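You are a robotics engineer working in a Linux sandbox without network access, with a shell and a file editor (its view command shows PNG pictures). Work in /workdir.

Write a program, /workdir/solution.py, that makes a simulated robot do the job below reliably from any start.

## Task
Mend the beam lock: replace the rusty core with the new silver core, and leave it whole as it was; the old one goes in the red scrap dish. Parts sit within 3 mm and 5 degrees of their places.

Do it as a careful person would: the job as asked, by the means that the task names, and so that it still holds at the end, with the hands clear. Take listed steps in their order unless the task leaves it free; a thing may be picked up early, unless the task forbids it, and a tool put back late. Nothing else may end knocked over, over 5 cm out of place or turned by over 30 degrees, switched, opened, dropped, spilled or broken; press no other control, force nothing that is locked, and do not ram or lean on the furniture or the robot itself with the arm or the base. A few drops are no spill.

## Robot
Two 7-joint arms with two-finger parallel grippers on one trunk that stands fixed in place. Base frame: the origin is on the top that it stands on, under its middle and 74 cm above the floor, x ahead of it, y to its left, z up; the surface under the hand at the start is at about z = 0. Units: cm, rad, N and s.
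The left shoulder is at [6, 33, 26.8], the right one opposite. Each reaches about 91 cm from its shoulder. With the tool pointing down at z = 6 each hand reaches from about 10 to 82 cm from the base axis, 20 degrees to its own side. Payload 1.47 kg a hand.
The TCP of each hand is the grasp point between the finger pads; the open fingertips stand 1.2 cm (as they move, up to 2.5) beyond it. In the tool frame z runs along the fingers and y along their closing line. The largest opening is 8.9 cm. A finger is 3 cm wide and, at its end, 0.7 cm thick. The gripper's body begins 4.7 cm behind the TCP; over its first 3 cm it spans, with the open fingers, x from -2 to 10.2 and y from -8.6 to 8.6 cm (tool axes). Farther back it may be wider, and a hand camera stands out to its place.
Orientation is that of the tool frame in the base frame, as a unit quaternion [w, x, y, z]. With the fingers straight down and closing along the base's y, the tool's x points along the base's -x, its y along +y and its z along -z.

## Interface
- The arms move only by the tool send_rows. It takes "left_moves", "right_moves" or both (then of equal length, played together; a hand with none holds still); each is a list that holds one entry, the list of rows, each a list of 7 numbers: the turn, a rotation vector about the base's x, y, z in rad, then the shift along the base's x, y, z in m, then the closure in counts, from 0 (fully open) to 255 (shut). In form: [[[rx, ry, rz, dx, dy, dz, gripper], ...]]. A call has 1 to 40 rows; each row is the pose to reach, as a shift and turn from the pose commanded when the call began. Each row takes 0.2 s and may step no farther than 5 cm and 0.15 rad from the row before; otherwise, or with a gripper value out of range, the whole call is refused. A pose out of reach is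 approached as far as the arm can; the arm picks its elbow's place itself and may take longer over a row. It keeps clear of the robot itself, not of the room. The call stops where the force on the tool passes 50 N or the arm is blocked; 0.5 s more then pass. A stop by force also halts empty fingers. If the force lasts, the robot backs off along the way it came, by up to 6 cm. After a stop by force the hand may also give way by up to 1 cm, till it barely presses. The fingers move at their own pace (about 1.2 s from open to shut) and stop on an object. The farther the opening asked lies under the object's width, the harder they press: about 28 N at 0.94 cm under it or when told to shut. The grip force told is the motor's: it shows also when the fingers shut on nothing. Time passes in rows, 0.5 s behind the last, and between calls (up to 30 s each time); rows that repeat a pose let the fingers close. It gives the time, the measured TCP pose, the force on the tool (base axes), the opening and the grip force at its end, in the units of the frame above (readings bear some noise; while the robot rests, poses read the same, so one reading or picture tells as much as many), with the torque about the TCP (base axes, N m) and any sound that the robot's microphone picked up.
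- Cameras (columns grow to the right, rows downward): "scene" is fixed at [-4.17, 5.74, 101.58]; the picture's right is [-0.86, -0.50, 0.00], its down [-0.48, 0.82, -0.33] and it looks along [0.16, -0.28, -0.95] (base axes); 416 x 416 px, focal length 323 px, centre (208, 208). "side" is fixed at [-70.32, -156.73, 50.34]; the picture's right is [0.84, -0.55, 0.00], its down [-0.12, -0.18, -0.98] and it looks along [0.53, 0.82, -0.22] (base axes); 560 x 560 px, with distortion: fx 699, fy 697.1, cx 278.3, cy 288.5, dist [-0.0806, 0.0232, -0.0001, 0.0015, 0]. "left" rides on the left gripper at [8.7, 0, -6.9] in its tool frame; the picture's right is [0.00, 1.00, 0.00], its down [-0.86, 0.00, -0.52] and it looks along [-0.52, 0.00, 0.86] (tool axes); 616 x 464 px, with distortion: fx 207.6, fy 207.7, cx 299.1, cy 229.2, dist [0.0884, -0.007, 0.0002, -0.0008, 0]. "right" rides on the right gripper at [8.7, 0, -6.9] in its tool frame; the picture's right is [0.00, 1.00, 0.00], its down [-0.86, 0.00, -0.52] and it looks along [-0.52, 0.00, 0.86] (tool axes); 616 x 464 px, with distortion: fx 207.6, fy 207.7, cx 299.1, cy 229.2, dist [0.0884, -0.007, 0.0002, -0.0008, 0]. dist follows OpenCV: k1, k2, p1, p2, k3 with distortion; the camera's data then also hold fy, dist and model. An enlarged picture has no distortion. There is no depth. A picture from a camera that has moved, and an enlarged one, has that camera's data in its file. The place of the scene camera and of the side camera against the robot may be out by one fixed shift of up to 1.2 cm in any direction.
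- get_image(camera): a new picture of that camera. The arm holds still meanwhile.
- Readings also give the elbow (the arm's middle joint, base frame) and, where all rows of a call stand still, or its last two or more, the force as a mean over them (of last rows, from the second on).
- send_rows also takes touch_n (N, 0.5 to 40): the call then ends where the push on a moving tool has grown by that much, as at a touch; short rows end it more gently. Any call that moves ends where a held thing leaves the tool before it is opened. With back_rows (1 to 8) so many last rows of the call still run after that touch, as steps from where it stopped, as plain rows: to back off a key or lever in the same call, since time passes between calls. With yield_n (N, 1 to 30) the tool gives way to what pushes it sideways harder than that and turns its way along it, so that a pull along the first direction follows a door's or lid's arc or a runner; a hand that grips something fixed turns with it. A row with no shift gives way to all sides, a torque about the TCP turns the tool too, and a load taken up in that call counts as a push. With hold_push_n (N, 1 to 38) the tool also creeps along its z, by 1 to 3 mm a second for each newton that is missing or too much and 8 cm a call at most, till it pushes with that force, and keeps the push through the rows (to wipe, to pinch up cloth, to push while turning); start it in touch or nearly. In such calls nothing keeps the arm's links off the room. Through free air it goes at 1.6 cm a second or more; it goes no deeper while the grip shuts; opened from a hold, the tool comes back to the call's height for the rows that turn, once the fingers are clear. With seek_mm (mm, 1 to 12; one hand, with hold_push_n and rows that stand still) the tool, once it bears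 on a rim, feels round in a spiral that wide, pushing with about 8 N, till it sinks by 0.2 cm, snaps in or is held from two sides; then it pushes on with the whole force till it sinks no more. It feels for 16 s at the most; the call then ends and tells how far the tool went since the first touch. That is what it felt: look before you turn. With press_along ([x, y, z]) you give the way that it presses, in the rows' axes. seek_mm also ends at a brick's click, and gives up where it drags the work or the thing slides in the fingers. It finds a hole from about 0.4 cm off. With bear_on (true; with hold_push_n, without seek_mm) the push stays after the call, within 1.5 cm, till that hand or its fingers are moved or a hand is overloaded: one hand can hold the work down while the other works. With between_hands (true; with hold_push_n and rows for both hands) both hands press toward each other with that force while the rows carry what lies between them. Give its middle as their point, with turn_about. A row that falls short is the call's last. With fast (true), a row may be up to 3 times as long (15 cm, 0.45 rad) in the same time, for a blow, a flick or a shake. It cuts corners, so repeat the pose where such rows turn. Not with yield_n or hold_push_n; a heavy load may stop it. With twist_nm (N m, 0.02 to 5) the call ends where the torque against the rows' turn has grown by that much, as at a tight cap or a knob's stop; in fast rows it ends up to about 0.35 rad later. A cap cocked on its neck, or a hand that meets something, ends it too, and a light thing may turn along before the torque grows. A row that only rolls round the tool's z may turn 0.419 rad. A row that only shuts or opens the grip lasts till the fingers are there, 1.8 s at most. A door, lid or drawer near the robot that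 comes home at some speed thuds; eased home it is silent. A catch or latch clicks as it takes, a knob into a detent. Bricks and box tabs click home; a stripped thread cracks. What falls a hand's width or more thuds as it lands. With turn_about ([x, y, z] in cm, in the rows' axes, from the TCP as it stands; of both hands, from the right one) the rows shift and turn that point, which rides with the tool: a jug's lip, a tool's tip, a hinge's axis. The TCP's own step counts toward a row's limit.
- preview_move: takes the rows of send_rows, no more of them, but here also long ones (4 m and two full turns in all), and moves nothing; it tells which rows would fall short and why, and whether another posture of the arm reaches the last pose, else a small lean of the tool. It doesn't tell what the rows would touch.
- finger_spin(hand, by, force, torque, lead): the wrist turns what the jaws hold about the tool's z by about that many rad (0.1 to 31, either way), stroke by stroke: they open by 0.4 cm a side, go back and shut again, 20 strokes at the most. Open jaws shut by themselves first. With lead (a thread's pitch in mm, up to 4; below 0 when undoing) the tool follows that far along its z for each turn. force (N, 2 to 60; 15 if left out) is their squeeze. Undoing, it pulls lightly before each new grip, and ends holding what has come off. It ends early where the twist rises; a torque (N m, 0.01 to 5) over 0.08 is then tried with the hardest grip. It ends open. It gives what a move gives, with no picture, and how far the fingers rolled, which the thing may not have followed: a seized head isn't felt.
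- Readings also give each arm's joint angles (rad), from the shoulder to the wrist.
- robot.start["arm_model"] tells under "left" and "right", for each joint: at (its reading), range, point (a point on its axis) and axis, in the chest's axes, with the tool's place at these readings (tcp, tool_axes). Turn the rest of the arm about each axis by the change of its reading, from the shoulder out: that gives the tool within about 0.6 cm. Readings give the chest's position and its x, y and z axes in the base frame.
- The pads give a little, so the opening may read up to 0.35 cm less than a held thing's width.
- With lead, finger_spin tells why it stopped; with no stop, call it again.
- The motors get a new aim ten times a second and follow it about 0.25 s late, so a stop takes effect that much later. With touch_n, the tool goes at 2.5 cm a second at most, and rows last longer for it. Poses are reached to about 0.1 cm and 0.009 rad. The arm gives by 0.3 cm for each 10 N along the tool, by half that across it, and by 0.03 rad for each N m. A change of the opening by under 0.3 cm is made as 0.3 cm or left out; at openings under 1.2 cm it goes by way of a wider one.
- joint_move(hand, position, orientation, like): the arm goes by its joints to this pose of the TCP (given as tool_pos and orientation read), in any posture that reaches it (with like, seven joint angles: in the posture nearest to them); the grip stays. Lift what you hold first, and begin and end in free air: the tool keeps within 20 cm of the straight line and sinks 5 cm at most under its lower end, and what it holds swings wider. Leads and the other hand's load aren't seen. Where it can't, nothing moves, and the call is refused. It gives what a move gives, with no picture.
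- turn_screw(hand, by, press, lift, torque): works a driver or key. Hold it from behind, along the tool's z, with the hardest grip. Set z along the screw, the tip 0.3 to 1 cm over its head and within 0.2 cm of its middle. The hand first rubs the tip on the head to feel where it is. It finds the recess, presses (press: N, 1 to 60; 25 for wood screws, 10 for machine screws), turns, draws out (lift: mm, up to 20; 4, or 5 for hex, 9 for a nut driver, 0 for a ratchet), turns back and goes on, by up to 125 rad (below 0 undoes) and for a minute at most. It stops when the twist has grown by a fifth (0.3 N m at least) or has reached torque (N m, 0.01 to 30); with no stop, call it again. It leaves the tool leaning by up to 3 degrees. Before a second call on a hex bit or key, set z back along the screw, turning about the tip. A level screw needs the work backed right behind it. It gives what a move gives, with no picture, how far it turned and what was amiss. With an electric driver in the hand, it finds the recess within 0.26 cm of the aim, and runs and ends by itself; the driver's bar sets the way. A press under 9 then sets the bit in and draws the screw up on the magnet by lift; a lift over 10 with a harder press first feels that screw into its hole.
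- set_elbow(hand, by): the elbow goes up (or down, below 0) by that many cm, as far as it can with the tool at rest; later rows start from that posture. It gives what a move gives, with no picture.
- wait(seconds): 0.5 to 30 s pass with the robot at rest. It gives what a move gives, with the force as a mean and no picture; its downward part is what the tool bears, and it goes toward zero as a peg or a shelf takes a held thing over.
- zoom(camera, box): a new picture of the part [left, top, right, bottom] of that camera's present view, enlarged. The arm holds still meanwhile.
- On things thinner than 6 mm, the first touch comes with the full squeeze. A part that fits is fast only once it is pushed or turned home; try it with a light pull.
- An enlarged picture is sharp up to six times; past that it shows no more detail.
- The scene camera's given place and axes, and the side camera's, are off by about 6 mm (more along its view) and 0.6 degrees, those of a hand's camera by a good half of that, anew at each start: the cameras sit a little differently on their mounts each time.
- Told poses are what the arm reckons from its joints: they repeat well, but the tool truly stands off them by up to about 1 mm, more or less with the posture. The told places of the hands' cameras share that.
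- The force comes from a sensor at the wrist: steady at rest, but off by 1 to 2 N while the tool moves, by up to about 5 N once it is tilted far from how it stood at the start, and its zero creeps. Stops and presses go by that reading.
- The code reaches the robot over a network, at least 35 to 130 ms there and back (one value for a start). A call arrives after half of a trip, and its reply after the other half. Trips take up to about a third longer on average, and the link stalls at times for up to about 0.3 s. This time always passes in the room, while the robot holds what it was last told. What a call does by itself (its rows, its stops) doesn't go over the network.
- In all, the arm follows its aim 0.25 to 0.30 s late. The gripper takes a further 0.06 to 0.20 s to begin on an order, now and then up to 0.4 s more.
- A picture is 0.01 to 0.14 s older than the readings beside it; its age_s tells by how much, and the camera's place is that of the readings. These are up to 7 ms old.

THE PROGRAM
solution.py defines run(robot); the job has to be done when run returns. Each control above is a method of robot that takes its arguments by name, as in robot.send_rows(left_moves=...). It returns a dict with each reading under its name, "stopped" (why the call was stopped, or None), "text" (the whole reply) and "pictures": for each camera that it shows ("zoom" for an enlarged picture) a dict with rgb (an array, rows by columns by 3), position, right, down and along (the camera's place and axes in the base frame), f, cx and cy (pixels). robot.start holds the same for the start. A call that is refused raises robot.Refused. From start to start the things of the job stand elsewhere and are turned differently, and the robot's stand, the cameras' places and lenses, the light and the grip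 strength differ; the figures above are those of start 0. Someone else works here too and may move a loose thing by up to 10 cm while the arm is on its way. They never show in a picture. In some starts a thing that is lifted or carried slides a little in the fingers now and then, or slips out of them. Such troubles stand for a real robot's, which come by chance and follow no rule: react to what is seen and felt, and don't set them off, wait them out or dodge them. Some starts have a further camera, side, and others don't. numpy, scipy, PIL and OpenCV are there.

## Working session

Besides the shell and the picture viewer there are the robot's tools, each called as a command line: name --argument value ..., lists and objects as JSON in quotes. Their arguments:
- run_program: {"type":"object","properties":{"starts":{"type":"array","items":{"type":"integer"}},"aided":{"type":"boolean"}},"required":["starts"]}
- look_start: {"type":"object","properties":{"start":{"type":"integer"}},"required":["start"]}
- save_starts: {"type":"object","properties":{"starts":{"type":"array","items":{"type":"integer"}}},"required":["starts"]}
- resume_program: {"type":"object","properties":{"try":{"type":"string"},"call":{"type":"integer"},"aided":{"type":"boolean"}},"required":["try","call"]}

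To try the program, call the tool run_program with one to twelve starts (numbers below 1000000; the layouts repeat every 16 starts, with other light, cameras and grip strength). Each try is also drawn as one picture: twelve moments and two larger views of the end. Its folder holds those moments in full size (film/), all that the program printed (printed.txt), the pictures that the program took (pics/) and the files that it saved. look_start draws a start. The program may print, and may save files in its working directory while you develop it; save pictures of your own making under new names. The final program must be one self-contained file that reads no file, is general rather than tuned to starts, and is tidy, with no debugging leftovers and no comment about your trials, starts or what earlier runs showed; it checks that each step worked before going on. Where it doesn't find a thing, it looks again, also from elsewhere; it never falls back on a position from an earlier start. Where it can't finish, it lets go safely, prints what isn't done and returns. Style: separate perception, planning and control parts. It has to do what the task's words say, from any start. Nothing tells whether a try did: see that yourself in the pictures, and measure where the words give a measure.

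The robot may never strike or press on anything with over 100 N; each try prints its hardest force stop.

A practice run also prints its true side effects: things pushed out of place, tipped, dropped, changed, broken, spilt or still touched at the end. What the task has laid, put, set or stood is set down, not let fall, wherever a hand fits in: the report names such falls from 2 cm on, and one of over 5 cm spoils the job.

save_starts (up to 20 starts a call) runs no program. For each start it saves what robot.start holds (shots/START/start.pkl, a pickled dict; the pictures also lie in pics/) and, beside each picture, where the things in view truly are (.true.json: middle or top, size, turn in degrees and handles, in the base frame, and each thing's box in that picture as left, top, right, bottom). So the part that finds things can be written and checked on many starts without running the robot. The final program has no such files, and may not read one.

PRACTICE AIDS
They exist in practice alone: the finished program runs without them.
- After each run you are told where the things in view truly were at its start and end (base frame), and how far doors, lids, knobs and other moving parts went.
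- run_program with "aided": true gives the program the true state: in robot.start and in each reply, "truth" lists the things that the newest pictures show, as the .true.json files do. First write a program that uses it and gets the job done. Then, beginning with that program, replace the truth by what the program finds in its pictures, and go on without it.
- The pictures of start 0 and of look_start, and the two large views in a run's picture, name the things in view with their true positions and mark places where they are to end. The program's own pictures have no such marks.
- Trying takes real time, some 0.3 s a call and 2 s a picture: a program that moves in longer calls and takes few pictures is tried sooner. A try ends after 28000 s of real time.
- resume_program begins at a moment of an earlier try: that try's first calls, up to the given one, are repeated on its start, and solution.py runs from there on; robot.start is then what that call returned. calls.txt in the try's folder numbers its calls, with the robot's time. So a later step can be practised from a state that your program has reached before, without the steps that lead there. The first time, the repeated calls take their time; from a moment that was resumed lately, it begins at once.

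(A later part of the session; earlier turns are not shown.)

```bash
cd /workdir; cat src/d_control.py src/b2_models.py dev/hook.py
```

```text
# =============================================================================
# Control
# =============================================================================

class Lost(Failure):
    """The held part has left the fingers."""


class Struck(Failure):
    """A travelling arm has met something."""


class NoWay(Failure):
    """An arm can't get to a pose."""


class Rig:
    """The robot: passes calls on and keeps both hands' readings fresh."""

    def __init__(self, robot, planner):
        self.robot, self.planner = robot, planner
        self.hands = {side: Hand(self, side) for side in SIDES}
        self.sounds = ""

    @property
    def snapped(self):
        return "snap" in self.sounds

    def call(self, control, **arguments):
        reply = getattr(self.robot, control)(**arguments)
        for hand in self.hands.values():
            hand.read(reply)
        self.sounds += str(reply.get("heard") or "")
        return reply


class Hand:
    """One arm with its gripper."""

    def __init__(self, rig, side):
        self.rig, self.side = rig, side
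        self.arm = rig.planner.arms[side]
        self.read(rig.robot.start)
        self.aim = self.pose        # the pose last commanded
        self.closure = 255 * (1 - min(self.opening / FULL_OPENING, 1))
        self.part, self.hold = None, None       # what it holds, and how
        self.width, self.slant = None, DOWN     # the opening on that, and the tool's axes for setting it down
        self.stopped = None

    @property
    def other(self):
        return self.rig.hands[other_side(self.side)]

    def read(self, reply):
        if self.side + "_tool_pos" in reply:
            w, x, y, z = reply[self.side + "_orientation"]
            self.pose = Pose(reply[self.side + "_tool_pos"], Rotation.from_quat([x, y, z, w]).as_matrix())
            self.force = np.array(reply[self.side + "_force"], float)
            self.opening = reply[self.side + "_grip_width"]
            self.joints = np.array(reply[self.side + "_joint angles"], float)

    def check_hold(self, reply):
        if self.part and (self.opening < 0.1 or "left the tool" in str(reply["stopped"])):
            part, self.part = self.part, None
            if part.base is self:
                part.lose()
                part.fallen = True
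                raise Lost(f"the {part.name} left the fingers")

    # ---- straight moves

    def rows(self, poses):
        return [[*map(float, np.r_[rotvec(pose.rot @ self.aim.rot.T), (pose.pos - self.aim.pos) / 100, self.closure])]
                for pose in poses]

    def play(self, poses, **options):
        """Goes through some poses, a row each. Tells whether it got to the last without a stop."""
        reply = self.rig.call("send_rows", **{self.side + "_moves": [self.rows(poses)]}, **options)
        arrived = not reply["stopped"] and not any("out of reach" in key for key in reply)
        self.aim, self.stopped = poses[-1] if arrived else self.pose, reply["stopped"]
        if not arrived and not options: log('   rows', reply["stopped"], [k for k in reply if 'reach' in k])
        self.check_hold(reply)
        return arrived

    def move(self, pose, step=1.5, rest=0, **options):
        """Goes straight to a pose, in steps of a length, and rests there for some rows."""
        shift, turn = pose.pos - self.aim.pos, rotvec(pose.rot @ self.aim.rot.T)
        count = int(np.clip(np.ceil(max(np.linalg.norm(shift) / step, np.linalg.norm(turn) / 0.1)), 1, 37))
        return self.play([Pose(self.aim.pos + share * shift, spin(turn, share) @ self.aim.rot)
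                          for share in np.arange(1, count) / count] + [pose] * (1 + rest), **options)

    def slide(self, by, step=1.0, **options):
        return self.move(self.aim.shifted(by), step, **options)

    def settle(self, pose, within=0.07):
        """In free air: goes to a pose and corrects until the readings agree."""
        self.move(pose, rest=1)
        for _ in range(3):
            distance, angle = self.pose.gap(pose)
            if distance < within and angle < 0.012:
                break
            if distance > 0.25 or angle > 0.02:
                self.aim = self.pose
                self.move(pose, rest=1)
            else:
                self.move(self.aim.shifted(0.6 * (pose.pos - self.pose.pos)), rest=1)
        if self.pose.gap(pose)[0] > 0.4 or self.pose.gap(pose)[1] > 0.04:
            raise Failure(f"the {self.side} hand can't reach its pose")

    # ---- the fingers

    def set_opening(self, opening):
        closure = float(np.clip(255 * (1 - opening / FULL_OPENING), 0, 255))
        if closure != self.closure:
            self.closure = closure
            self.move(self.aim, rest=2)

    def grasp(self, part, hold, least, most):
        """Shuts on a part. Tells whether the fingers stopped at a width that it has."""
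        self.set_opening(0)
        if not least < self.opening < most:
            log('   grasp', self.opening, least, most)
            return False
        local = self.aim.inverse() @ part.pose
        if hold is not Hold.BODY:       # the pads bring the part's axis into their middle plane
            axis = local.rot[:, 2]
            squared = Rotation.from_rotvec(np.cross(axis, unit(axis * [1, 0, 1]))).as_matrix()
            local = Pose(local.pos * [1, 0, 1], squared @ local.rot)
        self.slant = self.aim.rot
        if hold is Hold.HEAD:           # what can't stand is set down nearly lying
            self.slant = plumb(self.aim, self.aim.pos).turned(Y, 0 if part.stands else 1.0).rot
        part.put(local, self)
        part.fallen = False
        self.part, self.hold, self.width = part, hold, self.opening
        return True

    def release(self, opening):
        if self.part and self.part.base is self:
            self.part.put(self.part.pose)
        self.part = None
        self.set_opening(opening)

    # ---- moves in contact

    def press(self, limit, zero, floor):
        """Pushes down in small steps, easing off side loads, until a force limit or a height.

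        What has snapped in is pushed on to its stop, with less force."""
        load = self.force - zero
        for _ in range(45):
            snapped = self.rig.snapped
            if self.pose.pos[2] < floor:
                break
            self.slide([0.02 * load[0], 0.02 * load[1], -0.1])
            load = self.force - zero
            if load[2] > (min(limit, 11) if snapped else limit):
                break
        log('   press', load, self.pose.pos[2] - floor, self.rig.sounds)
        self.move(self.pose)

    def feel_down(self, floor):
        """Goes down gently until the tool bears on something. Tells whether it does above a height."""
        zero = self.force
        if self.slide((floor - self.aim.pos[2]) * UP, 0.1, touch_n=4):
            return False
        log('   touch', self.force - zero, self.pose.pos[2] - floor)
        self.press(5, zero, floor)
        return True

    # ---- long moves

    @property
    def load(self):
        """Balls that cover the held part, in the tool frame."""
        return [[*self.part.local(ball[:3]), ball[3]] for ball in self.part.balls] if self.part else []

    def travel(self, poses, later=(), beside_other=False):
        """Goes to the first pose, in a posture from which the others are in reach, and later ones if it can be."""
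        planner = self.rig.planner
        if not beside_other:
            self.other.rest()
        other = (self.other.joints, self.other.opening)
        postures, worths = planner.choices(self.side, poses, later, self.opening, self.joints, other)

        def serves(joints, best):
            worth = planner.worth(self.side, joints, poses, later, self.opening, other)[0]
            if worth <= max(best - (0.45 if self.part else 0.2), min(best - 0.1, 0.3)): log('   worth', worth, best)
            return worth > max(best - (0.45 if self.part else 0.2), min(best - 0.1, 0.3))

        if len(postures):
            ways = planner.glides(self.side, self.joints, self.aim, poses[0], self.opening, other, self.load)
            way, guess = next(((way, joints) for way, joints in itertools.islice(ways, 3) if serves(joints, worths[0])), (None, None))
            if way and self.glide(way) and not log('   glided', self.side, len(way), self.joints - guess[0]) and serves(self.joints[None], worths[0]) and self.can_reach(poses):
                return self.settle(poses[0], 0.2)
        tried = []
        if len(postures) and worths[0] < 0.6 and "no clear posture" in self.preview(poses):
            log('   no posture', worths[0])
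            postures = []
        for joints, worth in zip(postures, worths):
            if len(tried) < 5 and all(np.abs(joints - old).max() > 0.5 for old in tried):
                tried.append(joints)
                log('   by joints', self.side, self.part and self.part.name, self.joints, joints, worth)
                if self.go_by_joints(joints) and serves(self.joints[None], worth) and self.can_reach(poses):
                    return self.settle(poses[0], 0.2)
        planner.dead_ends.append((self.side, poses[-1]))
        raise NoWay(f"the {self.side} arm finds no way to {np.round(poses[-1].pos)}")

    def glide(self, way):
        """Takes the tool along a way. Tells whether the arm could follow it."""
        for k in range(0, len(way), 20):
            if not self.play(way[k:k + 20]):
                if self.met_something:
                    nearest = min(range(1, len(way)), key=lambda j: way[j].gap(self.pose)[0])
                    self.give_way(way[nearest].pos - way[nearest - 1].pos)
                return False
        return True

    @property
    def met_something(self):
        """Whether the last move was stopped by a thing, and not by the robot's care for itself."""
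        return bool(self.stopped) and " near " not in self.stopped

    def give_way(self, motion):
        """Backs off from something that stopped the arm, and keeps clear of that place from now on."""
        ahead, place = unit(motion - 1e-3 * UP), self.pose.pos
        self.rig.planner.room.fixed.append(box(place + 3 * ahead, [1, 1, 1]))
        self.slide(-5 * ahead, touch_n=10)
        raise Struck(f"the {self.side} arm met something at {np.round(place)}")

    def preview(self, poses):
        return self.rig.call("preview_move", **{self.side + "_moves": [self.rows(poses)]})["text"]

    def can_reach(self, poses):
        text = self.preview(poses)
        if "every row is in reach" not in text: log('   preview', text[:300])
        return "every row is in reach" in text

    def rest(self):
        goal = np.r_[Planner.REST[:6], self.joints[6]]
        if np.abs(self.joints - goal).max() > 0.3 and not self.go_by_joints(goal):
            raise Failure(f"the {self.side} arm can't get out of the way")

    def go_by_joints(self, goal):
        """Takes the tool to where a posture has it; plans anew where the arm strays from the path."""
        for _ in range(4):
            way = self.rig.planner.path(self.side, self.joints, goal, self.opening,
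                                        (self.other.joints, self.other.opening), self.load)
            if way is None:
                return False
            steps = [joints for a, b in zip(way, way[1:])
                     for joints in np.linspace(a, b, 2 + int(np.abs((b - a) * STEP_WEIGHTS).max()))[1:]]
            before = self.joints
            if all(self.step_by_joints(joints) for joints in steps) or np.abs(self.joints - before).max() < 0.05:
                break
        distance, angle = self.pose.gap(self.arm.tool(goal))
        return distance < 1 and angle < 0.05

    def step_by_joints(self, joints):
        pose, before = self.arm.tool(joints), self.pose
        x, y, z, w = Rotation.from_matrix(pose.rot).as_quat().tolist()
        try:
            reply = self.rig.call("joint_move", hand=self.side, position=pose.pos.tolist(),
                                  orientation=[w, x, y, z], like=joints.tolist())
        except self.rig.robot.Refused as e:
            log('   refused', e, self.joints, joints)
            return False
        self.aim, self.stopped = self.pose if reply["stopped"] else pose, reply["stopped"]
        if reply["stopped"] or np.abs(self.joints - joints).max() > 0.3: log('   jm', reply["stopped"], self.joints - joints)
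        self.check_hold(reply)
        if self.met_something:
            self.give_way(pose.pos - before.pos)
        return not self.stopped and np.abs(self.joints - joints).max() < 0.5


STEP_WEIGHTS = np.array([1.25, 1.25, 1.25, 1.25, 1, 1, 0.6])


# =============================================================================
# Perception: what the things look like
# =============================================================================

def slab(half_thickness, *profile):
    """The edges of a flat piece that stands in the x-z plane, from its half widths at some heights."""
    contour = np.array([[-x, 0, z] for x, z in profile[::-1]] + [[x, 0, z] for x, z in profile])
    normals, half = unit(np.cross(np.diff(contour, axis=0), Y)), half_thickness * Y
    return ([(a + s * half, b + s * half, s * Y, normal) for a, b, normal in zip(contour, contour[1:], normals) for s in (-1, 1)]
            + [(a - half, a + half, one, two) for a, one, two in zip(contour[1:], normals, normals[1:]) if a[2] < 0.3])


def hoop(radius, wire, z):
    """A ring of wire that stands in the x-z plane."""
    around, over = (angles.ravel() for angles in np.meshgrid(np.arange(96) * np.pi / 48, np.arange(12) * np.pi / 6))

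    def normal(around, over):
        return np.c_[np.cos(over) * np.cos(around), np.sin(over), np.cos(over) * np.sin(around)]

    points = radius * normal(around, 0 * over) + wire * normal(around, over) + z * UP
    along, across = (Shape(points, unit(np.cross(*pair)), np.stack(pair, 1), np.zeros(len(points), bool), [])
                     for pair in [(normal(around, over - 0.26), normal(around, over + 0.26)),
                                  (normal(around - 0.033, over + 0.01), normal(around + 0.033, over + 0.01))])
    return along + across


def turned_part(*profile):
    """A round solid about the z axis, from its radii at some heights."""
    return np.vstack([circle(radius, z) for radius, z in profile])


HOUSING = prism(oblong(2.8, 4.7, 0.7, 7.5), 4.7)
BEAM_SHAPE = Shape.of([prism(oblong(19.8, 5.45, 0.8, 3.6), 1.0), HOUSING], spacing=0.4)

HOUSING_SHAPE = Shape.of(
    [HOUSING]
    + [prism(oblong(1.3, 1.4, 0.2, 7.7, y=y), 7.5) for y in (-2.8, 2.8)]
    + [np.vstack([prism(circle(0.3, 8.25, x, -3), 7.7), circle(0.2, 8.35, x, -3)]) for x in (-0.8, 0.8)],
    [circle(0.22, 7.7, y=2.8), circle(0.72, 7.5)])

PLATE_SHAPE = Shape.of(
    [prism(oblong(1.68, 4.18, 0.6, 0.78), 0)],
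    [circle(0.86, 0.8), circle(0.22, 0.8, y=2.8), circle(0.4, 0.8, -0.8, -3), circle(0.4, 0.8, 0.8, -3)])
PLATE_SHAPE += Shape.of(
    rims=[circle(0.86, 0.0), circle(0.22, 0.0, y=2.8), circle(0.4, 0.0, -0.8, -3), circle(0.4, 0.0, 0.8, -3)]).at(Pose(rot=DOWN))

PLATE_LETTERS = grid(1, 0.1) * [1.1, 0.25, 0] + [0, -1.6, 0.8]      # where its upper side bears a word

CORE_BARREL = Shape.of(
    [turned_part((0.45, 0), (0.61, 0.15), (0.61, 0.41)), turned_part((0.61, 0.55), (0.61, 2.2)),
     turned_part((0.95, 2.2), (0.95, 2.4)), turned_part((0.755, 2.4), (0.755, 3.12), (0.68, 3.2))], spacing=0.06)

WAFER = np.array([[-0.21, 0.61, 0], [0.21, 0.61, 0], [0.21, 0.61, 0.09], [-0.21, 0.61, 0.09]])

CORE_SLOT = Shape.of(rims=[oblong(0.39, 0.121, 0.005, 3.2)], spacing=0.04)

CORE_SHAPE = CORE_BARREL + CORE_SLOT + Shape.of(
    [cuboid((0.55 * s, 0.95 * s), (-0.14, 0.14), (1.92, 2.2)) for s in (-1, 1)],
    lines=[(*WAFER[[k - 1, k]] * [1, s, 1] + z * UP, s * Y)
           for s in (-1, 1) for z in (0.745, 0.995, 1.245, 1.495) for k in range(4)], spacing=0.06)

KEY_SHAPE = Shape.of(
    [np.vstack([cuboid((inset - x, x - inset), (-y, y), (4 - z + inset, 4 + z - inset))
                for x, z in ((0.68, 1.28), (1.18, 0.78)) for inset, y in ((0.0, 0.18), (0.03, 0.27), (0.1, 0.3))])],
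    lines=slab(0.1, (0.12, 0.0), (0.35, 0.25), (0.26, 0.52), (0.34, 0.82), (0.25, 1.1), (0.31, 1.42), (0.25, 1.7),
               (0.35, 2.0), (0.35, 2.35), (0.65, 2.35), (0.65, 2.7)), spacing=0.04)

PIN_SHAFT = Shape.of([turned_part((0.06, 0.0), (0.11, 0.12), (0.11, 2.3)), turned_part((0.36, 2.3), (0.36, 2.55))],
                     spacing=0.03)
PIN_SHAPE = PIN_SHAFT + hoop(0.95, 0.115, 3.58)

# Seen from the plane of its ring, the pin shows only the ring's outer side.
PIN_EDGE_ON = PIN_SHAFT + Shape.of(
    [turned_part(*[(0.95 + 0.115 * np.cos(over), 0.115 * np.sin(over)) for over in np.arange(-3, 4) * np.pi / 6])],
    spacing=0.03).at(Pose([0, 0, 3.58], spin(X, np.pi / 2)))

STAND_BLOCKS = [(1.6, 1.2, 2.3, 3.4, -2.0), (1.0, 1.0, 2.3, 3.4, 3.0), (1.6, 1.6, 2.1, -3.2, -2.0)]

STAND_SHAPE = (
    Shape.of([prism(oblong(6.47, 5.47, 0.1, 0.87), 0)], spacing=0.3)
    + Shape.of([prism(oblong(a, b, 0.2, top, x, y), 0.9) for a, b, top, x, y in STAND_BLOCKS],
               [oblong(0.45, 0.18, 0.01, 2.3, 3.4, -2), circle(0.25, 2.3, 3.4, 3), circle(0.7, 2.1, -3.2, -2)]))

DISH_SHAPE = Shape.of(rims=[oblong(6.42, 4.95, 1.0, 2.97)], spacing=0.2)

# The leaflet's sheet leans back from its lower edge. Its lower half is looked for, with the lines between its panels.
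SHEET = Pose(rot=spin(X, -0.47))
LEAFLET_SHAPE = Shape.of(
    lines=[(SHEET([x, 0, 0.9]), SHEET([x, 0, 14.5]), SHEET(-Y)) for x in (-21.0, -10.0, 5.0, 21.0)]
    + [(SHEET([-20.0, 0, z]), SHEET([20.0, 0, z]), SHEET(-Y)) for z in (0.1, 14.5)], spacing=0.3)
LEAFLET_SHAPE.hulls += Shape.of([SHEET(cuboid((-21, 21), (0.1, 0.5), (0, 30)))]).hulls


def finger_lines(opening):
    """Edges of the two fingers that stand out against the background, in the tool frame."""
    tip, lines = fingertip(opening), []
    for s in (-1, 1):
        inner, outer = s * opening / 2, s * (opening / 2 + 0.694)
        lines += [([-1.437, inner, tip - 2.7], [-1.437, inner, tip - 0.5], X),
                  ([-1.1, inner, tip - 0.189], [1.1, inner, tip - 0.189], X),
                  ([1.62, outer, tip - 0.9], [1.62, outer, tip - 0.35], X),
                  ([1.57, outer - s * 0.12, tip - 0.255], [1.57, outer - s * 0.38, tip - 0.255], X)]
    return Shape.of(lines=lines, spacing=0.05)


@functools.lru_cache
def gripper_shape(opening):
    """Solids that cover the gripper, in the tool frame."""
    half, tip, solids = opening / 2, fingertip(opening), [cuboid((-2.5, 3.2), (-5, 5), (-14, -4.2))]
    for s in (-1, 1):
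        solids += [cuboid((-1.55, 1.7), (s * (half - 0.03), s * (half + 0.8)), (tip - 5.5, tip - 0.15)),
                   np.vstack([cuboid((-1.6, 1.7), (s * (half + 0.2), s * (half + 1.8)), [tip - 2.2]),
                              cuboid((-1.9, 1.9), (s * 1.0, s * (4.5 + 0.6 * half)), [-5])])]
    return Shape.of(solids, spacing=0.6)


import pickle,time
np.set_printoptions(precision=2,suppress=True,linewidth=160)
OUT=open('log.txt','w');REPL=open('replies.txt','w')
def log(*a): print(*[round(float(x),2) if isinstance(x,(float,np.floating)) else x for x in a],file=OUT,flush=True)
LOG=[];TRUTH={};CALLS=[0]
NAMES={'beam lock':'carrier beam','stand':'core stand','scrap dish':'red scrap dish','leaflet':'beam lock leaflet','key':'blue key','ring pin':'ring pin','plate':'retaining plate','rusty core':'rusty core','new core':'new silver core'}
def pp(p): return None if p is None else (p.pos,p.rot)
def note(tag,hand,thing,view,pose,support):
    t=TRUTH.get(NAMES[thing.name]); e=''
    if t and pose is not None:
        c=pose([0,0,thing.length/2]) if isinstance(thing,Part) else pose([0,9.65,0]) if thing.name=='leaflet' else pose.pos
        e=f"err {(c-t['centre'])[:3 if isinstance(thing,Part) else 2]} yaw {(np.degrees(pose.yaw)-t['yaw']+180)%360-180:.1f} tilt {np.degrees(np.arccos(min(1,pose.rot[2,2]))):.1f}/{t['tilt']}"
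    log(f'   [{view.index}]',tag,hand.side[0],thing.name,support,e)
    LOG[view.index]['notes'].append(dict(tag=tag,name=thing.name,pose=pp(pose),support=support,fitted=[p.name for p in JOB[0].scene.things if p.base is thing is JOB[0].scene.lock]))
_view=Eyes.view
def view(s,hand,point,radius,subjects=()):
    v=_view(s,hand,point,radius,subjects); v.index=len(LOG); known=s.scene.known()
    LOG.append(dict(side=hand.side,png=cv2.imencode('.png',v.rgb)[1],f=v.focal,centre=v.centre,camera=pp(v.camera),point=np.array(point),radius=radius,subjects=[t.name for t in subjects],
      scene={t.name:(pp(t.local),t.base and (getattr(t.base,'name',None) or t.base.side)) for t in known},hands={h.side:(pp(h.pose),h.opening,h.joints) for h in (hand,hand.other)},truth=dict(TRUTH),notes=[],call=CALLS[0]))
    return v
Eyes.view=view
JOB=[]
_init=Job.__init__
def init(s,robot): _init(s,robot); JOB.append(s)
Job.__init__=init
class Spy:
    def __init__(s,r): s._r=r; s.start=r.start; s.Refused=r.Refused
    def __getattr__(s,n):
        def f(**k):
            CALLS[0]+=1
            o=getattr(s._r,n)(**k)
            REPL.write(f"{CALLS[0]} {n} t={o.get('t')} "+' '.join(f"{q}={o[q]}" for q in o if q not in('text','pictures','truth','t') and not q.startswith('chest') and 'elbow' not in q and o[q] is not None and (not q.startswith(('left_','right_')) or any(q.split('_')[0] in str(z) for z in list(k)+[k.get('hand')])))+'\n')
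            if o.get('stopped') and 'touch' not in str(o['stopped']): log('   STOP',CALLS[0],n,o['stopped'])
            for t in o.get('truth') or []: TRUTH[t['name']]=t
            return o
        return f
_run=run
def run(robot):
    try: _run(Spy(robot))
    finally:
        pickle.dump(LOG,open('log.pkl','wb')); OUT.close(); REPL.close()
        print(''.join(l for l in open('log.txt') if 'TROUBLE' in l)[:600],'cpu',round(time.process_time()))
```

```bash
cd /workdir; sed -n 238,318p src/c_plan.py
```

```text
        other_joints, other_opening = other or (self.REST, 0.0)
        theirs, their_radii, their_links = self.arms[other_side(side)].balls(other_joints, other_opening)
        their_radii = their_radii + self.TRUNK_MARGIN * (their_links <= 2)

        def least_gap(one, one_radii, two, two_radii):
            square = (one ** 2).sum(-1)[:, :, None] + (two ** 2).sum(-1)[:, None] - 2 * one @ np.swapaxes(two, 1, 2)
            return (np.sqrt(np.maximum(square, 0)) - one_radii[:, None] - two_radii).min((1, 2))

        travelling = load is not None
        body = (links > 1) & ((radii > 1.6) | travelling)
        gaps = [(self.room.distance(centres[:, body], travelling) - radii[body]).min(1) * (1 if travelling else 2),
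                least_gap(centres[:, body], radii[body], theirs, their_radii)]
        for near, far, margin in ((links <= 2, links >= 5, self.TRUNK_MARGIN), (links == 0, links == 4, 0),
                                  ((links == 3) | (links == 4), links == 7, 0), (links == 5, links == 7, -2)):
            gaps.append(least_gap(centres[:, near], radii[near], centres[:, far], radii[far]) - margin)
        return np.min(gaps, 0)

    def rate(self, side, joints, poses, opening, other):
        """Takes postures through some poses. Gives where they end, and their merits: -1 for those of no use."""
        arm, joints, merit = self.arms[side], np.array(joints), np.ones(len(joints))
        for pose in poses:
            alive = merit > -0.2
            if alive.any():
                there, freedom = arm.follow(joints[alive], pose)
                joints[alive] = there
                merit[alive] = np.min([merit[alive], self.clearance(side, there, opening, other) / 5, (freedom - 1.5) / 7,
                                       arm.slack(there) / 0.35, (1.7 - np.abs(there[:, 1])) / 0.7], 0)
        for pose in (pose for one, pose in self.dead_ends if one == side and poses):
            distance, angle = poses[0].gap(pose)
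            if distance < 9 and poses[0].rot[:, 2] @ pose.rot[:, 2] > 0.97:
                merit = np.minimum(merit, 0.5) - (0.35 if angle < 0.3 else 0.2)
        return joints, np.where(merit > -0.2, merit, -1)

    def worth(self, side, joints, poses, later, opening, other):
        """How well postures serve for some poses and, less weighty, for going on to later ones."""
        joints, now = self.rate(side, joints, poses, opening, other)
        then = self.rate(side, joints, later, opening, other)[1]
        return np.where(now > -1, np.minimum(now, 0.5) + 0.1 * now + 0.6 * np.clip(then, -0.2, 0.4), -1)

    def starts(self, side, poses, opening, other=None):
        """Postures at the first pose from which the arm can go through all poses, and their merits."""
        joints, merit = self.rate(side, self.arms[side].postures(poses[-1], 0.1), poses[::-1], opening, other)
        return joints[merit > -1], merit[merit > -1]

    def choices(self, side, poses, later, opening, near, other):
        """Such postures with their worth; first those that are good, natural and near to a given one."""
        joints = self.starts(side, poses, opening, other)[0]
        worth = self.worth(side, joints, poses, later, opening, other)
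        order = np.argsort(np.abs(joints) @ [0, 0.1, 0, 0, 0.1, 0, 0] + 0.04 * np.linalg.norm(joints - near, axis=1) - worth)
        return joints[order], worth[order]

    def merit(self, side, poses, opening):
        """How well an arm reaches some poses: 1 with ease, under 0 not at all."""
        return self.starts(side, poses, opening)[1].max(initial=-1)

    def ease(self, hand, poses):
        """How well an arm reaches some poses, above all without a change of its posture: 1 at the best."""
        direct = self.rate(hand.side, hand.joints[None], poses, hand.opening, None)[1][0]
        merit = direct if direct > 0.5 else self.merit(hand.side, poses, hand.opening)
        return min(merit, 0.5) + np.clip(direct, -0.2, 0.5)

    def glides(self, side, joints, begin, end, opening, other, load):
        """Clear ways for the tool from one pose to another, the low and short ones first, with their last postures."""
        arm, turn = self.arms[side], rotvec(end.rot @ begin.rot.T)
        angle = np.linalg.norm(turn)
        turns = [turn, turn * (1 - 2 * np.pi / angle)] if angle > 1 else [turn]
        for turn, bow, rise in itertools.product(turns, (0, 5, 10), (0, 3, 7, 12)):
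            way, postures = arch(begin, end, turn, bow, rise), [np.array([joints])]
            for pose in way:
                there, freedom = arm.follow(postures[-1], pose)
                if freedom[0] < 2 or arm.slack(there)[0] < 0.05:
                    break
                postures.append(there)
            else:
                gaps = self.clearance(side, np.vstack(postures[1:]), opening, other, load)
                places = np.array([pose.pos for pose in way])
                # An end may be tighter than the way has to be; the margin grows with the distance from it.
                margin = np.min([gaps[k] - 0.3 + 0.15 * np.linalg.norm(places - places[k], axis=1) for k in (0, -1)], 0)
                if np.all(gaps > np.minimum(margin, 2.0)):
                    yield way, postures[-1]
```

```bash
cd /workdir; cat src/b3_scene.py
```

```text
# =============================================================================
# Perception: the things of the job, and where they are
# =============================================================================

def box(middle, half, frame=Pose()):
    return frame @ Pose(middle), np.array(half, float)


def lying(height, slope, roll=0.0):
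    """The pose of a part on its side, with its tip at a height and its head toward +x."""
    return Pose([0, 0, height], spin(Y, np.pi / 2 - slope) @ spin(UP, np.pi / 2 + roll))


def from_above(height, yaw):
    """The two ways for the tool to take an upright part, in the part's frame."""
    return [Pose([0, 0, height], spin(UP, yaw + half_turn) @ DOWN) for half_turn in (0, np.pi)]


@dataclass(eq=False)
class Thing:
    name: str
    shape: Shape                # seen from near
    boxes: list                 # what the arms keep clear of
    size: float                 # the radius of the part of it that is looked at
    spot: tuple                 # the middle of that part
    outline: Shape = None       # seen from afar, where that differs
    colour: object = None       # a test of (red, green, blue) that holds around its spot
    yaws: tuple = (0, 2 * np.pi)    # how it may be turned
    base: object = None         # the thing or hand that carries it
    local: Pose = None          # its pose there, or in the room; None while it isn't known
    trace: np.ndarray = None    # where it was when it went missing

    @property
    def pose(self):
        return self.base.pose @ self.local if self.base else self.local

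    def put(self, pose, base=None):
        self.base, self.local = base, pose

    def lose(self):
        self.trace = self.pose.pos
        self.put(None)


@dataclass(eq=False)
class Socket:
    """A hole that takes a part."""
    base: Thing
    seats: list                 # the part's poses in it
    depth: float                # how far the part goes in
    lean: float = 0             # how far it may lean there


@dataclass(eq=False)
class Part(Thing):
    """A part of the lock. Its frame has its origin at its lower end, and z up when it is fitted."""
    length: float = 0
    width: float = 0            # between the pads
    grips: list = ()
    home: Socket = None         # in the lock
    berth: Socket = None        # in the stand
    rests: list = ()            # how it may lie on level ground
    stem: float = None          # up to where it may be held while the other hand takes its head
    play: tuple = ()            # how far it may turn in the fingers, about the tool's axes
    in_grip: Shape = None       # seen from a hand that is set to take its head, where that differs
    round: bool = False         # whether its head can be gripped from all sides
    fallen: bool = False        # whether it lies where it fell, and not where it was set down

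    @property
    def middle(self):
        return self.pose([0, 0, self.length / 2])

    @property
    def upright(self):
        return self.pose.rot[2, 2] > 0.88

    @property
    def upside_down(self):
        return self.pose.rot[2, 2] < -0.97

    @property
    def stands(self):
        """Whether it can stand upright on the table."""
        return any(rest.rot[2, 2] > 0.99 for rest in self.rests)

    def on_table(self, pose):
        """Whether it rests on the bare table at a pose."""
        return any(abs(abs(rest.rot[2, 2]) - abs(pose.rot[2, 2])) < 0.07
                   and abs(rest([0, 0, self.length / 2])[2] - pose([0, 0, self.length / 2])[2]) < 0.2
                   and (self.stem or abs(pose.rot[2, 2]) > 0.995) for rest in self.rests)

    def stem_width(self, direction):
        """Its width along a direction in the room, where it is held for the other hand."""
        points = self.shape.points
        return np.ptp(self.pose(points[points[:, 2] < self.stem]) @ direction) if self.stem else self.width

    @property
    def thinnest(self):
        """The least width at which the fingers can have a hold on it."""
        return min(self.width, self.stem_width(self.pose.rot[:, 0]) if self.stem else self.length)

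    @property
    def balls(self):
        return [[*point, 0.5] for point in self.shape.points[::40]]


def either_way(*place):
    return [Pose(place), Pose(place).turned(UP, np.pi)]


class Scene:
    """What is known of the things on the table."""

    def __init__(self):
        self.lock = lock = Thing(
            "beam lock", HOUSING_SHAPE, [box([0, 0, 2.3], [19.8, 5.5, 2.3]), box([0, 0, 2.48], [19.8, 3.5, 2.48]),
                                         box([0, 0, 3.85], [2.8, 4.7, 3.85])]
            + [box([0, 0, -0.6], [3.1, 2.3, 0.6], Pose([14.5, 2.5 * s, 6.2], spin(X, 0.46 * s))) for s in (-1, 1)],
            6.0, (0, 0, 8), BEAM_SHAPE)
        self.stand = stand = Thing(
            "stand", STAND_SHAPE, [box([0, 0, 0.45], [6.5, 5.5, 0.45])]
            + [box([x, y, top / 2], [a, b, top / 2]) for a, b, top, x, y in STAND_BLOCKS], 8.5, (0, 1, 0.9),
            colour=lambda r, g, b: (r > 1.25 * b) & (r < 1.8 * g))
        self.dish = Thing(
            "scrap dish", DISH_SHAPE, [box([0, 0, 0.2], [6.5, 5, 0.2])]
            + [box([6.3 * s, 0, 1.5], [0.2, 5, 1.5]) for s in (-1, 1)]
            + [box([0, 4.8 * s, 1.5], [6.5, 0.2, 1.5]) for s in (-1, 1)], 9.5, (0, 0, 1.5),
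            colour=lambda r, g, b: r > 1.3 * g)
        self.leaflet = Thing(
            "leaflet", LEAFLET_SHAPE, [box([0, 3, 15], [21, 3, 15.5], SHEET), box([0, 12, 4], [21, 8, 4])],
            24.0, (0, 2, 4), yaws=(-2.6, -0.5))
        self.key = Part(
            "key", KEY_SHAPE, [box([0, 0, 2.65], [1.2, 0.5, 2.65])], 4.0, (0, 0, 4.1),
            colour=lambda r, g, b: b > 1.26 * g, length=5.3, width=0.6, grips=from_above(5.55, 0),
            home=Socket(lock, [Pose([0, 0, 6.15])], 2.35), berth=Socket(stand, either_way(3.4, -2, 0.9), 1.4, 0.2),
            rests=[lying(0.3, 0), lying(1.18, 0, np.pi / 2)], stem=2.2, play=(0.015, 0.05, 0.01))
        self.pin = Part(
            "ring pin", PIN_SHAPE, [box([0, 0, 2.35], [1.1, 0.4, 2.35])], 3.6, (0, 0, 2.4),
            length=4.7, width=0.24, grips=from_above(5.4, 0),
            home=Socket(lock, [Pose([0, 2.8, 6.2])], 2.3), berth=Socket(stand, either_way(3.4, 3, 0.9), 1.4, 0.2),
            rests=[lying(0.66, -0.12), lying(0.1, 0.11)], stem=1.9, play=(0.02, 0.05, 0.02), in_grip=PIN_EDGE_ON)
        self.plate = Part(
            "plate", PLATE_SHAPE, [box([0, 0, 0.4], [1.7, 4.2, 0.4])], 6.0, (0, 0, 0.8),
            length=0.8, width=3.4, grips=from_above(2.57, np.pi / 2),
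            home=Socket(lock, [Pose([0, 0, 7.7])], 0.8),
            rests=[Pose()], play=(0.02, 0.06, 0.01))
        self.old_core = self.core("rusty core", lambda r, g, b: r > 1.5 * b)
        self.new_core = self.core("new core", lambda r, g, b: r < 1.5 * b)
        self.things = [self.lock, self.stand, self.dish, self.leaflet,
                       self.key, self.pin, self.plate, self.old_core, self.new_core]
        for part in (self.key, self.pin, self.plate, self.old_core):
            part.put(part.home.seats[0], lock)

    def core(self, name, colour):
        return Part(
            name, CORE_SHAPE, [box([0, 0, 1.6], [0.95, 0.95, 1.6])], 3.0, (0, 0, 2.4), CORE_BARREL, colour,
            length=3.2, width=1.48, grips=from_above(5.04, np.pi / 2),
            home=Socket(self.lock, either_way(0, 0, 5.3), 2.2),
            rests=[lying(0.6, 0.164), Pose(), Pose([0, 0, 3.2], DOWN)], stem=1.55, play=(0.02, 0.06, 0.06),
            in_grip=CORE_BARREL, round=True)

    def known(self):
        return [thing for thing in self.things
                if thing.local is not None and (thing.base is None or thing.base.pose is not None)]

    def standing(self, but=None):
        """The known things that no hand holds."""
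        return [thing for thing in self.known() if thing is not but and thing.base in (None, *self.things)]

    def lies_free(self, part, pose):
        """Whether a part at a pose rests on the bare table, apart from the other parts."""
        return part.on_table(pose) and all(np.linalg.norm((other.middle - pose(part.spot))[:2]) > 3.2 for other in self.standing(part)
                                           if isinstance(other, Part) and other.base is None)

    def ground(self, points, but=None):
        """The height of what a thing would lie on at each point."""
        heights = np.zeros(len(points))
        for thing in self.standing(but):
            if thing in (self.lock, self.stand, self.dish) or (thing is self.plate and thing.upright):
                for frame, half in thing.boxes:
                    top = thing.pose @ frame @ Pose(half[2] * UP)
                    on_top = points - np.outer(top.local(points)[:, 2] / top.rot[2, 2], UP)
                    over = np.all(np.abs(top.local(on_top)[:, :2]) < half[:2], axis=1)
                    heights[over] = np.maximum(heights[over], on_top[over, 2])
        return heights


def best_of(fits, near=None):
    """Of some poses with their supports, the one that is borne out best; a small move from a pose is preferred."""
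    return max(fits, key=lambda entry: entry[1] - (0.1 * sum(near.gap(entry[0])) if near else 0), default=(near, 0))


class Eyes:
    """Finds things with the hands' cameras, and enters them in the scene."""

    MOUNT = Pose([8.67, 0, -6.9], spin(Y, -np.radians(31.16)) @ spin(UP, np.pi / 2))
    SURE = 0.52     # the share of a shape's edges that a picture has to bear out
    LIKELY = 0.4    # the same, for a thing that is expected at its place
    CERTAIN = 0.63  # the same, for a small part that may be anywhere
    LEANS = [spin(axis, angle) for axis in (X, Y) for angle in (-0.55, 0.55)]

    def __init__(self, robot, scene):
        self.robot, self.scene = robot, scene
        self.mounts = {}      # how the cameras sit on their hands, once that is measured

    # ---- pictures

    def picture(self, hand, point, radius):
        """An enlarged picture of what lies within a radius of a point, and the tool's pose with it."""
        lens = self.robot.start["pictures"][hand.side]
        frame = np.array(lens["rgb"].shape[1::-1])
        seen = (hand.pose @ self.MOUNT).local(point)
        ray = seen[:2] / max(seen[2], 1)
        half = np.clip(lens["f"] * radius / max(seen[2], 1), frame[0] / 12, frame[0] / 2) * frame / frame[0]
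        middle = lens["f"] * ray * (1 + lens["dist"][0] * min(ray @ ray, 2)) + [lens["cx"], lens["cy"]]
        middle = np.clip(middle, half, frame - half)
        corners = [int(round(value)) for value in np.r_[middle - half, middle + half]]
        picture = self.robot.zoom(camera=hand.side, box=corners)["pictures"]["zoom"]
        axes = Rotation.from_matrix(np.c_[picture["right"], picture["down"], picture["along"]]).as_matrix()
        return picture, Pose(hand.pose.pos, axes @ self.MOUNT.rot.T)

    def view(self, hand, point, radius, subjects=()):
        """A view in which the grippers and all things but the subjects may block the sight."""
        picture, tool = self.picture(hand, point, radius)
        shapes = [gripper_shape(one.opening).at(one.pose) for one in (hand, hand.other)]
        shapes += [shape.at(thing.pose) for thing in self.scene.known() if thing not in subjects
                   for shape in (thing.shape, thing.outline) if shape]
        return View(picture, tool @ self.mounts[hand.side], [hull for shape in shapes for hull in shape.hulls])

    def finger_sights(self, hand):
        """Views of the two fingers at their present opening, in the tool frame."""
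        tips = [[0, s * hand.opening / 2, fingertip(hand.opening) - 0.8] for s in (-1, 1)]
        tips = tips if hand.opening > 2 else [np.mean(tips, 0)]
        return [(View(self.picture(hand, hand.pose(tip), 3.2)[0], self.MOUNT), finger_lines(hand.opening))
                for tip in tips]

    def calibrate(self, side, sights):
        """Finds how a camera sits on its hand from where it sees the fingers. Tells whether it could."""
        pose, support = best_of(
            fit(sights, Pose(), self.MOUNT, [0.3] * 3 + [0.008] * 3, 0.2, start.shifted(depth * self.MOUNT.rot[:, 2]))
            for start in search(*sights[-1], [Pose()], grid(1.0, 0.06, self.MOUNT.rot.T[:2]), 0.06, 1)
            for depth in (0, -0.5, 0.5))
        log('  calibrated', side, support, (pose.inverse() @ self.MOUNT).pos - self.MOUNT.pos)
        if support > self.SURE:
            self.mounts[side] = pose.inverse() @ self.MOUNT
        return support > self.SURE

    # ---- things that stand or lie on the table

    def whole(self, thing):
        """The thing with the parts that are fitted to it, and their shape."""
        if isinstance(thing, Part):
            return [thing], thing.outline or thing.shape
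        fitted = [part for part in self.scene.things if part.base is thing is self.scene.lock]
        return [thing, *fitted], sum((part.shape.at(part.local) for part in fitted), thing.shape)

    @staticmethod
    def has_colour(view, thing, spots):
        """Whether a view shows a thing's colour at each of some places where its spot may be."""
        if not thing.colour:
            return np.ones(len(spots), bool)
        radius = thing.size / (6 if isinstance(thing, Part) else 3)
        return view.around(thing.colour(*np.moveaxis(view.rgb + 4.0, 2, 0)), spots, radius) > 0.4

    def may_be(self, views, thing, pose):
        """Whether what some views show at a pose has a thing's colour, and is not another part that is known there."""
        spot = pose([thing.spot])
        return (any(view.shows(spot)[0] and self.has_colour(view, thing, spot)[0] for view in views)
                and not any(other.shape is thing.shape and np.linalg.norm(other.pose(other.spot) - spot) < 1
                            for other in self.scene.standing(thing)))

    def refine(self, view, thing, guess, reach):
        """The pose near a guess, at its height and lean, that fits a view best, and its support."""
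        shape, middle = self.whole(thing)[1], guess(np.multiply(thing.spot, 0.6))
        pivot, step = Pose(middle, spin(UP, np.arctan2(guess.rot[1, 2], guess.rot[0, 2]))), thing.size / 50
        loose = isinstance(thing, Part)
        turns = [nudged(guess, pivot, [0, 0, 0, 0, 0, angle]) for angle in np.arange(-3, 4) * (0.06 if loose else 0.03)]
        raised = loose and not thing.on_table(guess)
        doubts = [0.5, 0.5, 0.15 if raised else 0.04, 0.05 * raised, 0.05 * raised + 0.02 * loose, 0.1]
        return best_of(fit([(view, shape)], start, pivot, doubts, 2 * step)
                       for start in search(view, shape, turns, grid(reach, step), step, 2))

    def right_side(self, views, thing, pose):
        """The plate's outline is the same from both sides: its pose, turned over if its word isn't where it should be."""
        if thing is not self.scene.plate:
            return pose
        turned = Pose([0, 0, thing.length], DOWN)
        pose = pose if pose.rot[2, 2] > 0 else pose @ turned
        letters = pose(PLATE_LETTERS)
        busy = max(view.around(view.clearness.max(0) > 0.7, letters, 0)[view.shows(letters)].sum() / len(letters)
                   for view in views)
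        log('   letters', busy)
        return pose if busy > 0.1 else pose @ turned

    def locate(self, hand, thing, at=None):
        """Measures a thing that should be about where it was. Tells whether it is there."""
        point = thing.pose(thing.spot if at is None else at)
        view = self.view(hand, point, thing.size, self.whole(thing)[0])
        pose, support = self.refine(view, thing, thing.pose, 1.3)
        note('locate', hand, thing, view, pose, support)
        enough = self.LIKELY if pose and pose.gap(thing.pose)[0] < 0.5 else self.SURE
        if support > enough:
            thing.put(pose)
        return support > enough

    def candidates(self, view, thing, rest, lean, point, radius):
        """The likeliest poses of a thing that rests in a given way, level or leaning, within a radius of a point."""
        loose, shape = isinstance(thing, Part), thing.outline or thing.shape
        step = max(0.2, thing.size / 25, radius / 55)
        shifts = grid(radius, step) + [point[0], point[1], 0]
        if lean is not None:
            rest = Pose(rot=lean) @ rest
            rest = rest.shifted(-rest(shape.points)[:, 2].min() * UP)
            near = [self.scene.ground(shifts + aside, thing) for aside in circle(0.6 * thing.size, 0)[::3]]
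            shifts[:, 2] = np.min(near, 0)
            shifts = shifts[np.ptp(near, axis=0) > 0.8]
        elif loose:
            shifts[:, 2] = self.scene.ground(shifts, thing)
        if not len(shifts):
            return []
        rest = rest.shifted(rest(thing.spot) * [-1, -1, 0])
        spots = shifts + rest(thing.spot)
        leaflet = self.scene.leaflet
        likely = view.shows(spots, leaflet.shape.at(leaflet.pose).hulls if loose else []) & (shifts[:, 0] > 0)
        likely &= self.has_colour(view, thing, spots)
        if loose:
            likely &= view.around(view.clearness.max(0), spots, thing.size / 2) > 0.06
        apart = np.clip(1.5 * step / np.linalg.norm(rest(shape.points)[:, :2], axis=1).max(), 0.065, 0.5)
        turns = [Pose.level(0, 0, 0, yaw) @ rest for yaw in np.arange(*thing.yaws, apart)]
        return search(view, shape, turns, shifts[likely], step, 3) if likely.any() else []

    def suspects(self, hand, thing, point, radius):
        """Where a thing, turned any way, may be within a radius of a point: poses with supports, the best first."""
        subjects, shape = self.whole(thing)
        view = self.view(hand, point, 1.2 * radius + thing.size / 2, subjects)
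        ways = [(Pose(), None)]
        if isinstance(thing, Part):
            ways = [(rest, None) for rest in thing.rests] + [(thing.rests[0], lean) for lean in self.LEANS]
        fits, closer = [], []
        for rest, lean in ways:
            if best_of(fits)[1] > self.CERTAIN + 0.05:
                break
            for guess in self.candidates(view, thing, rest, lean, point, radius):
                spot = guess(thing.spot)
                close = next((close for close in closer if np.linalg.norm(close.project(spot) - close.size / 2) < 90), None)
                if close is None:
                    if best_of(fits)[1] > self.CERTAIN + 0.05:
                        break
                    close = self.view(hand, spot, 1.4 * thing.size, subjects)
                    closer.append(close)
                for half_turn in (0, np.pi) if thing in (self.scene.lock, self.scene.plate) else (0,):
                    pose, support = self.refine(close, thing, guess.turned(UP, half_turn), max(0.6, thing.size / 8))
                    if support > self.LIKELY - 0.1 and self.may_be([close], thing, pose):
                        seen = close.shows(pose(shape.points[::5])).mean()
                        fits.append((self.right_side([close], thing, pose), support * min(1, seen / 0.7)))
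                        note(f'discover {guess.score:.2f} {"" if lean is None else "lean"}', hand, thing, close, *fits[-1])
        return sorted(fits, key=lambda entry: -entry[1])

    def discover(self, hand, thing, point, radius):
        """Looks for a thing that stands on the table within a radius of a point. Tells whether it is there."""
        pose, support = best_of(self.suspects(hand, thing, point, radius))
        if support > self.SURE:
            thing.put(pose)
        return support > self.SURE

    def resolve(self, hand, views, part, guesses):
        """Finds the height and lean of a part from two views, near some guesses. Tells whether both bear it out."""
        shape, middle, fits = part.outline or part.shape, [0, 0, part.length / 2], []
        turns = [Pose(guess(middle), spin(UP, yaw) @ spin(X, about_x) @ spin(Y, about_y) @ guess.rot) @ Pose(middle).inverse()
                 for guess in guesses for yaw in (-0.24, -0.12, 0, 0.12, 0.24)
                 for about_x, about_y in itertools.product((-0.6, -0.3, 0, 0.3, 0.6), repeat=2)]
        turns += [Pose(guesses[0](middle), spin(UP, yaw) @ spin(Y, slope) @ part.rests[0].rot) @ Pose(middle).inverse()
                  for yaw in np.arange(32) * np.pi / 16 for slope in (-0.5, -0.25, 0, 0.25, 0.5)]
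        for first, second in (views, views[::-1]):
            for start in search(first, shape, turns, grid(1.5, 0.12), 0.12, 4):
                start = fit([(first, shape)], start, Pose(start(middle)), [0.3, 0.3, 0.3, 0.1, 0.1, 0.1], 0.2)[0]
                along = np.outer(np.arange(-30, 31) * 0.1, unit(start(middle) - first.camera.pos))
                for start in search(second, shape, [start], along, 0.1, 1):
                    for reach in (0.4, 0.15):
                        start, support = fit([(view, shape) for view in views], start, Pose(start(middle)),
                                             [0.5, 0.5, 0.5, 0.2, 0.2, 0.2], reach)
                    points = start(shape.points[::5])
                    if points[:, 2].min() > -0.4 and self.may_be(views, part, start):
                        fits.append((start, support * min(1, np.mean([view.shows(points) for view in views]) / 0.6)))
        pose, support = best_of(fits)
        for view in views: note('resolve', hand, part, view, pose, support)
        if support > self.SURE:
            part.put(self.right_side(views, part, pose))
        return support > self.SURE

    def is_bare(self, hand, pose, half):
        """Tells whether a patch of the table shows no edges."""
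        view = self.view(hand, pose.pos, 1.3 * max(half))
        points = pose(grid(1, 0.05) * [*half, 0])
        in_sight = np.all([view.shows(points + aside) for aside in circle(0.8, 0)[::6]], 0)
        edges = view.around(view.edge_maps(3).max(0).repeat(3, 0).repeat(3, 1), points, 0) > 0.75
        busy = (edges & in_sight).sum() / max(in_sight.sum(), 1)
        log('  bare', busy, view.index)
        return busy < 0.05

    # ---- parts in a hand or in a socket

    def match(self, view, part, guess, pivot, doubts, turns, shifts):
        """Fits a part near a guess, starting from the best of some turns about a pivot and some shifts."""
        shape = part.in_grip or part.shape
        starts = search(view, shape, [nudged(guess, pivot, np.r_[0, 0, 0, turn]) for turn in turns], shifts, 0.06, 3)
        pose, support = best_of((fit([(view, shape)], guess, pivot, doubts, 0.12, start)
                                 for start in [guess, *starts]), guess)
        if part.round:      # only its slot tells how a core is turned
            rolls = [pose.turned(UP, roll) for roll in np.arange(-16, 16) * np.pi / 32]
            slot, clear = best_of(
                fit([(view, CORE_SLOT)], start, start @ Pose(part.length * UP), [0.1, 0.1, 0.01, 0, 0, 0.1], 0.08)
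                for start in [pose, *search(view, CORE_SLOT, rolls, grid(0.16, 0.04, pose.rot.T[:2]), 0.04, 3)])
            return Pose(pose.pos, slot.rot), min(support, clear)
        return pose, support

    def measure_hold(self, hand, sure_of_height):
        """Measures how the held part sits in the fingers. Tells whether it is seen there.

        A shift along the line of sight hardly shows: the part is taken to have kept its height, or else its lean."""
        part = hand.part
        view = self.view(hand, part.pose([0, 0, 0.45 * part.length]), 0.9 * part.size, [part])
        doubts = [0.3, 0.04, 0.012, *part.play] if sure_of_height else [0.012, 0.04, 0.4, *np.multiply(part.play, [1, 0.15, 1])]
        pose, support = self.match(view, part, part.pose, hand.pose @ Pose([0, 0, 1.5]), doubts,
                                   np.outer(np.arange(-8, 9) * 0.04, Y), grid(0.9, 0.06, hand.pose.rot.T[[0, 2]]))
        note('hold', hand, part, view, pose, support)
        if support > self.LIKELY:
            log('   slid', (hand.pose.inverse() @ pose).pos - part.local.pos, rotvec(hand.pose.rot.T @ pose.rot @ part.local.rot.T))
            part.put(hand.pose.inverse() @ pose, hand)
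        return support > self.LIKELY

    def measure_offer(self, hand, part):
        """Measures the part that the other hand holds out, head first. Tells whether it is seen."""
        view = self.view(hand, part.pose([0, 0, 0.7 * part.length]), part.size, [part])
        pose, support = self.match(view, part, part.pose, part.pose @ Pose([0, 0, part.length / 2]),
                                   [0.2, 0.2, 0.1, 0.04, 0.04, 0.1], np.outer(np.arange(-4, 5) * 0.1, UP),
                                   grid(0.8, 0.06, part.pose.rot.T[:2]))
        note('offer', hand, part, view, pose, support)
        if support > self.LIKELY:
            part.put(part.base.pose.inverse() @ pose, part.base)
        return support > self.LIKELY

    def measure_seat(self, hand, part, socket, seat, enough):
        """Measures a part that may stand in a socket, fully in or not. Tells whether it is there."""
        guess = socket.base.pose @ seat
        view = self.view(hand, guess([0, 0, 0.75 * part.length]), part.size, [part])
        turns = grid(socket.lean, 0.05)
        pose, support = self.match(view, part, guess, guess @ Pose([0, 0, socket.depth / 2]),
                                   [0.03, 0.03, 0.05 if socket.lean else 0.3, *[0.02 + socket.lean] * 3], turns,
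                                   np.outer(np.arange(-0.06, 0.2 if socket.lean else socket.depth, 0.06), UP))
        note('seat', hand, part, view, pose, support)
        if support > enough:
            part.put(socket.base.pose.inverse() @ pose, socket.base)
        return support > enough
```

```bash
cd /workdir; grep -h -o "[a-z_ ]*leant[^=]*=[^=]\{0,160\}" runs/*/replies.txt | sed 's/[0-9.-]\+/N/g' | sort | uniq -c | sort -rn | head; echo; grep -l "leant" runs/*/replies.txt; echo; cat runs/*/replies.txt | grep -o " [a-z_][a-z_ ]*=" | sort | uniq -c | sort -rn | head -50
```

```text
      2  the left forearm leant on something, up to N N=

runs/036_start239/replies.txt

  17047  z of=
  17047  send_rows t=
  11125  left_orientation=
  11125  left_moment=
  11125  left_joint angles=
  11125  left_grip_width=
  11125  left_grip_force=
  11125  left_force=
  10822  left_tool_pos=
  10439  right_orientation=
  10439  right_moment=
  10439  right_joint angles=
  10439  right_grip_width=
  10439  right_grip_force=
  10439  right_force=
   9992  right_tool_pos=
   5329  zoom t=
   5329  cx and cy of its own=
   4517  joint_move t=
   3104  preview_move t=
   2728  left_mean force=
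   2567  every row is in reach=
   1972  right_mean force=
   1274  tilt=
   1084  stops so far=
    750  stopped=
    435  as far along as the tool got right_tool_pos=
    314  heard=
    276  right hand would fall short=
    266  as far along as the tool got left_tool_pos=
    261  left hand would fall short=
     37  the commanded pose is now the measured one left_tool_pos=
     12  the commanded pose is now the measured one right_tool_pos=
     12  approached as far as the arm can=
```

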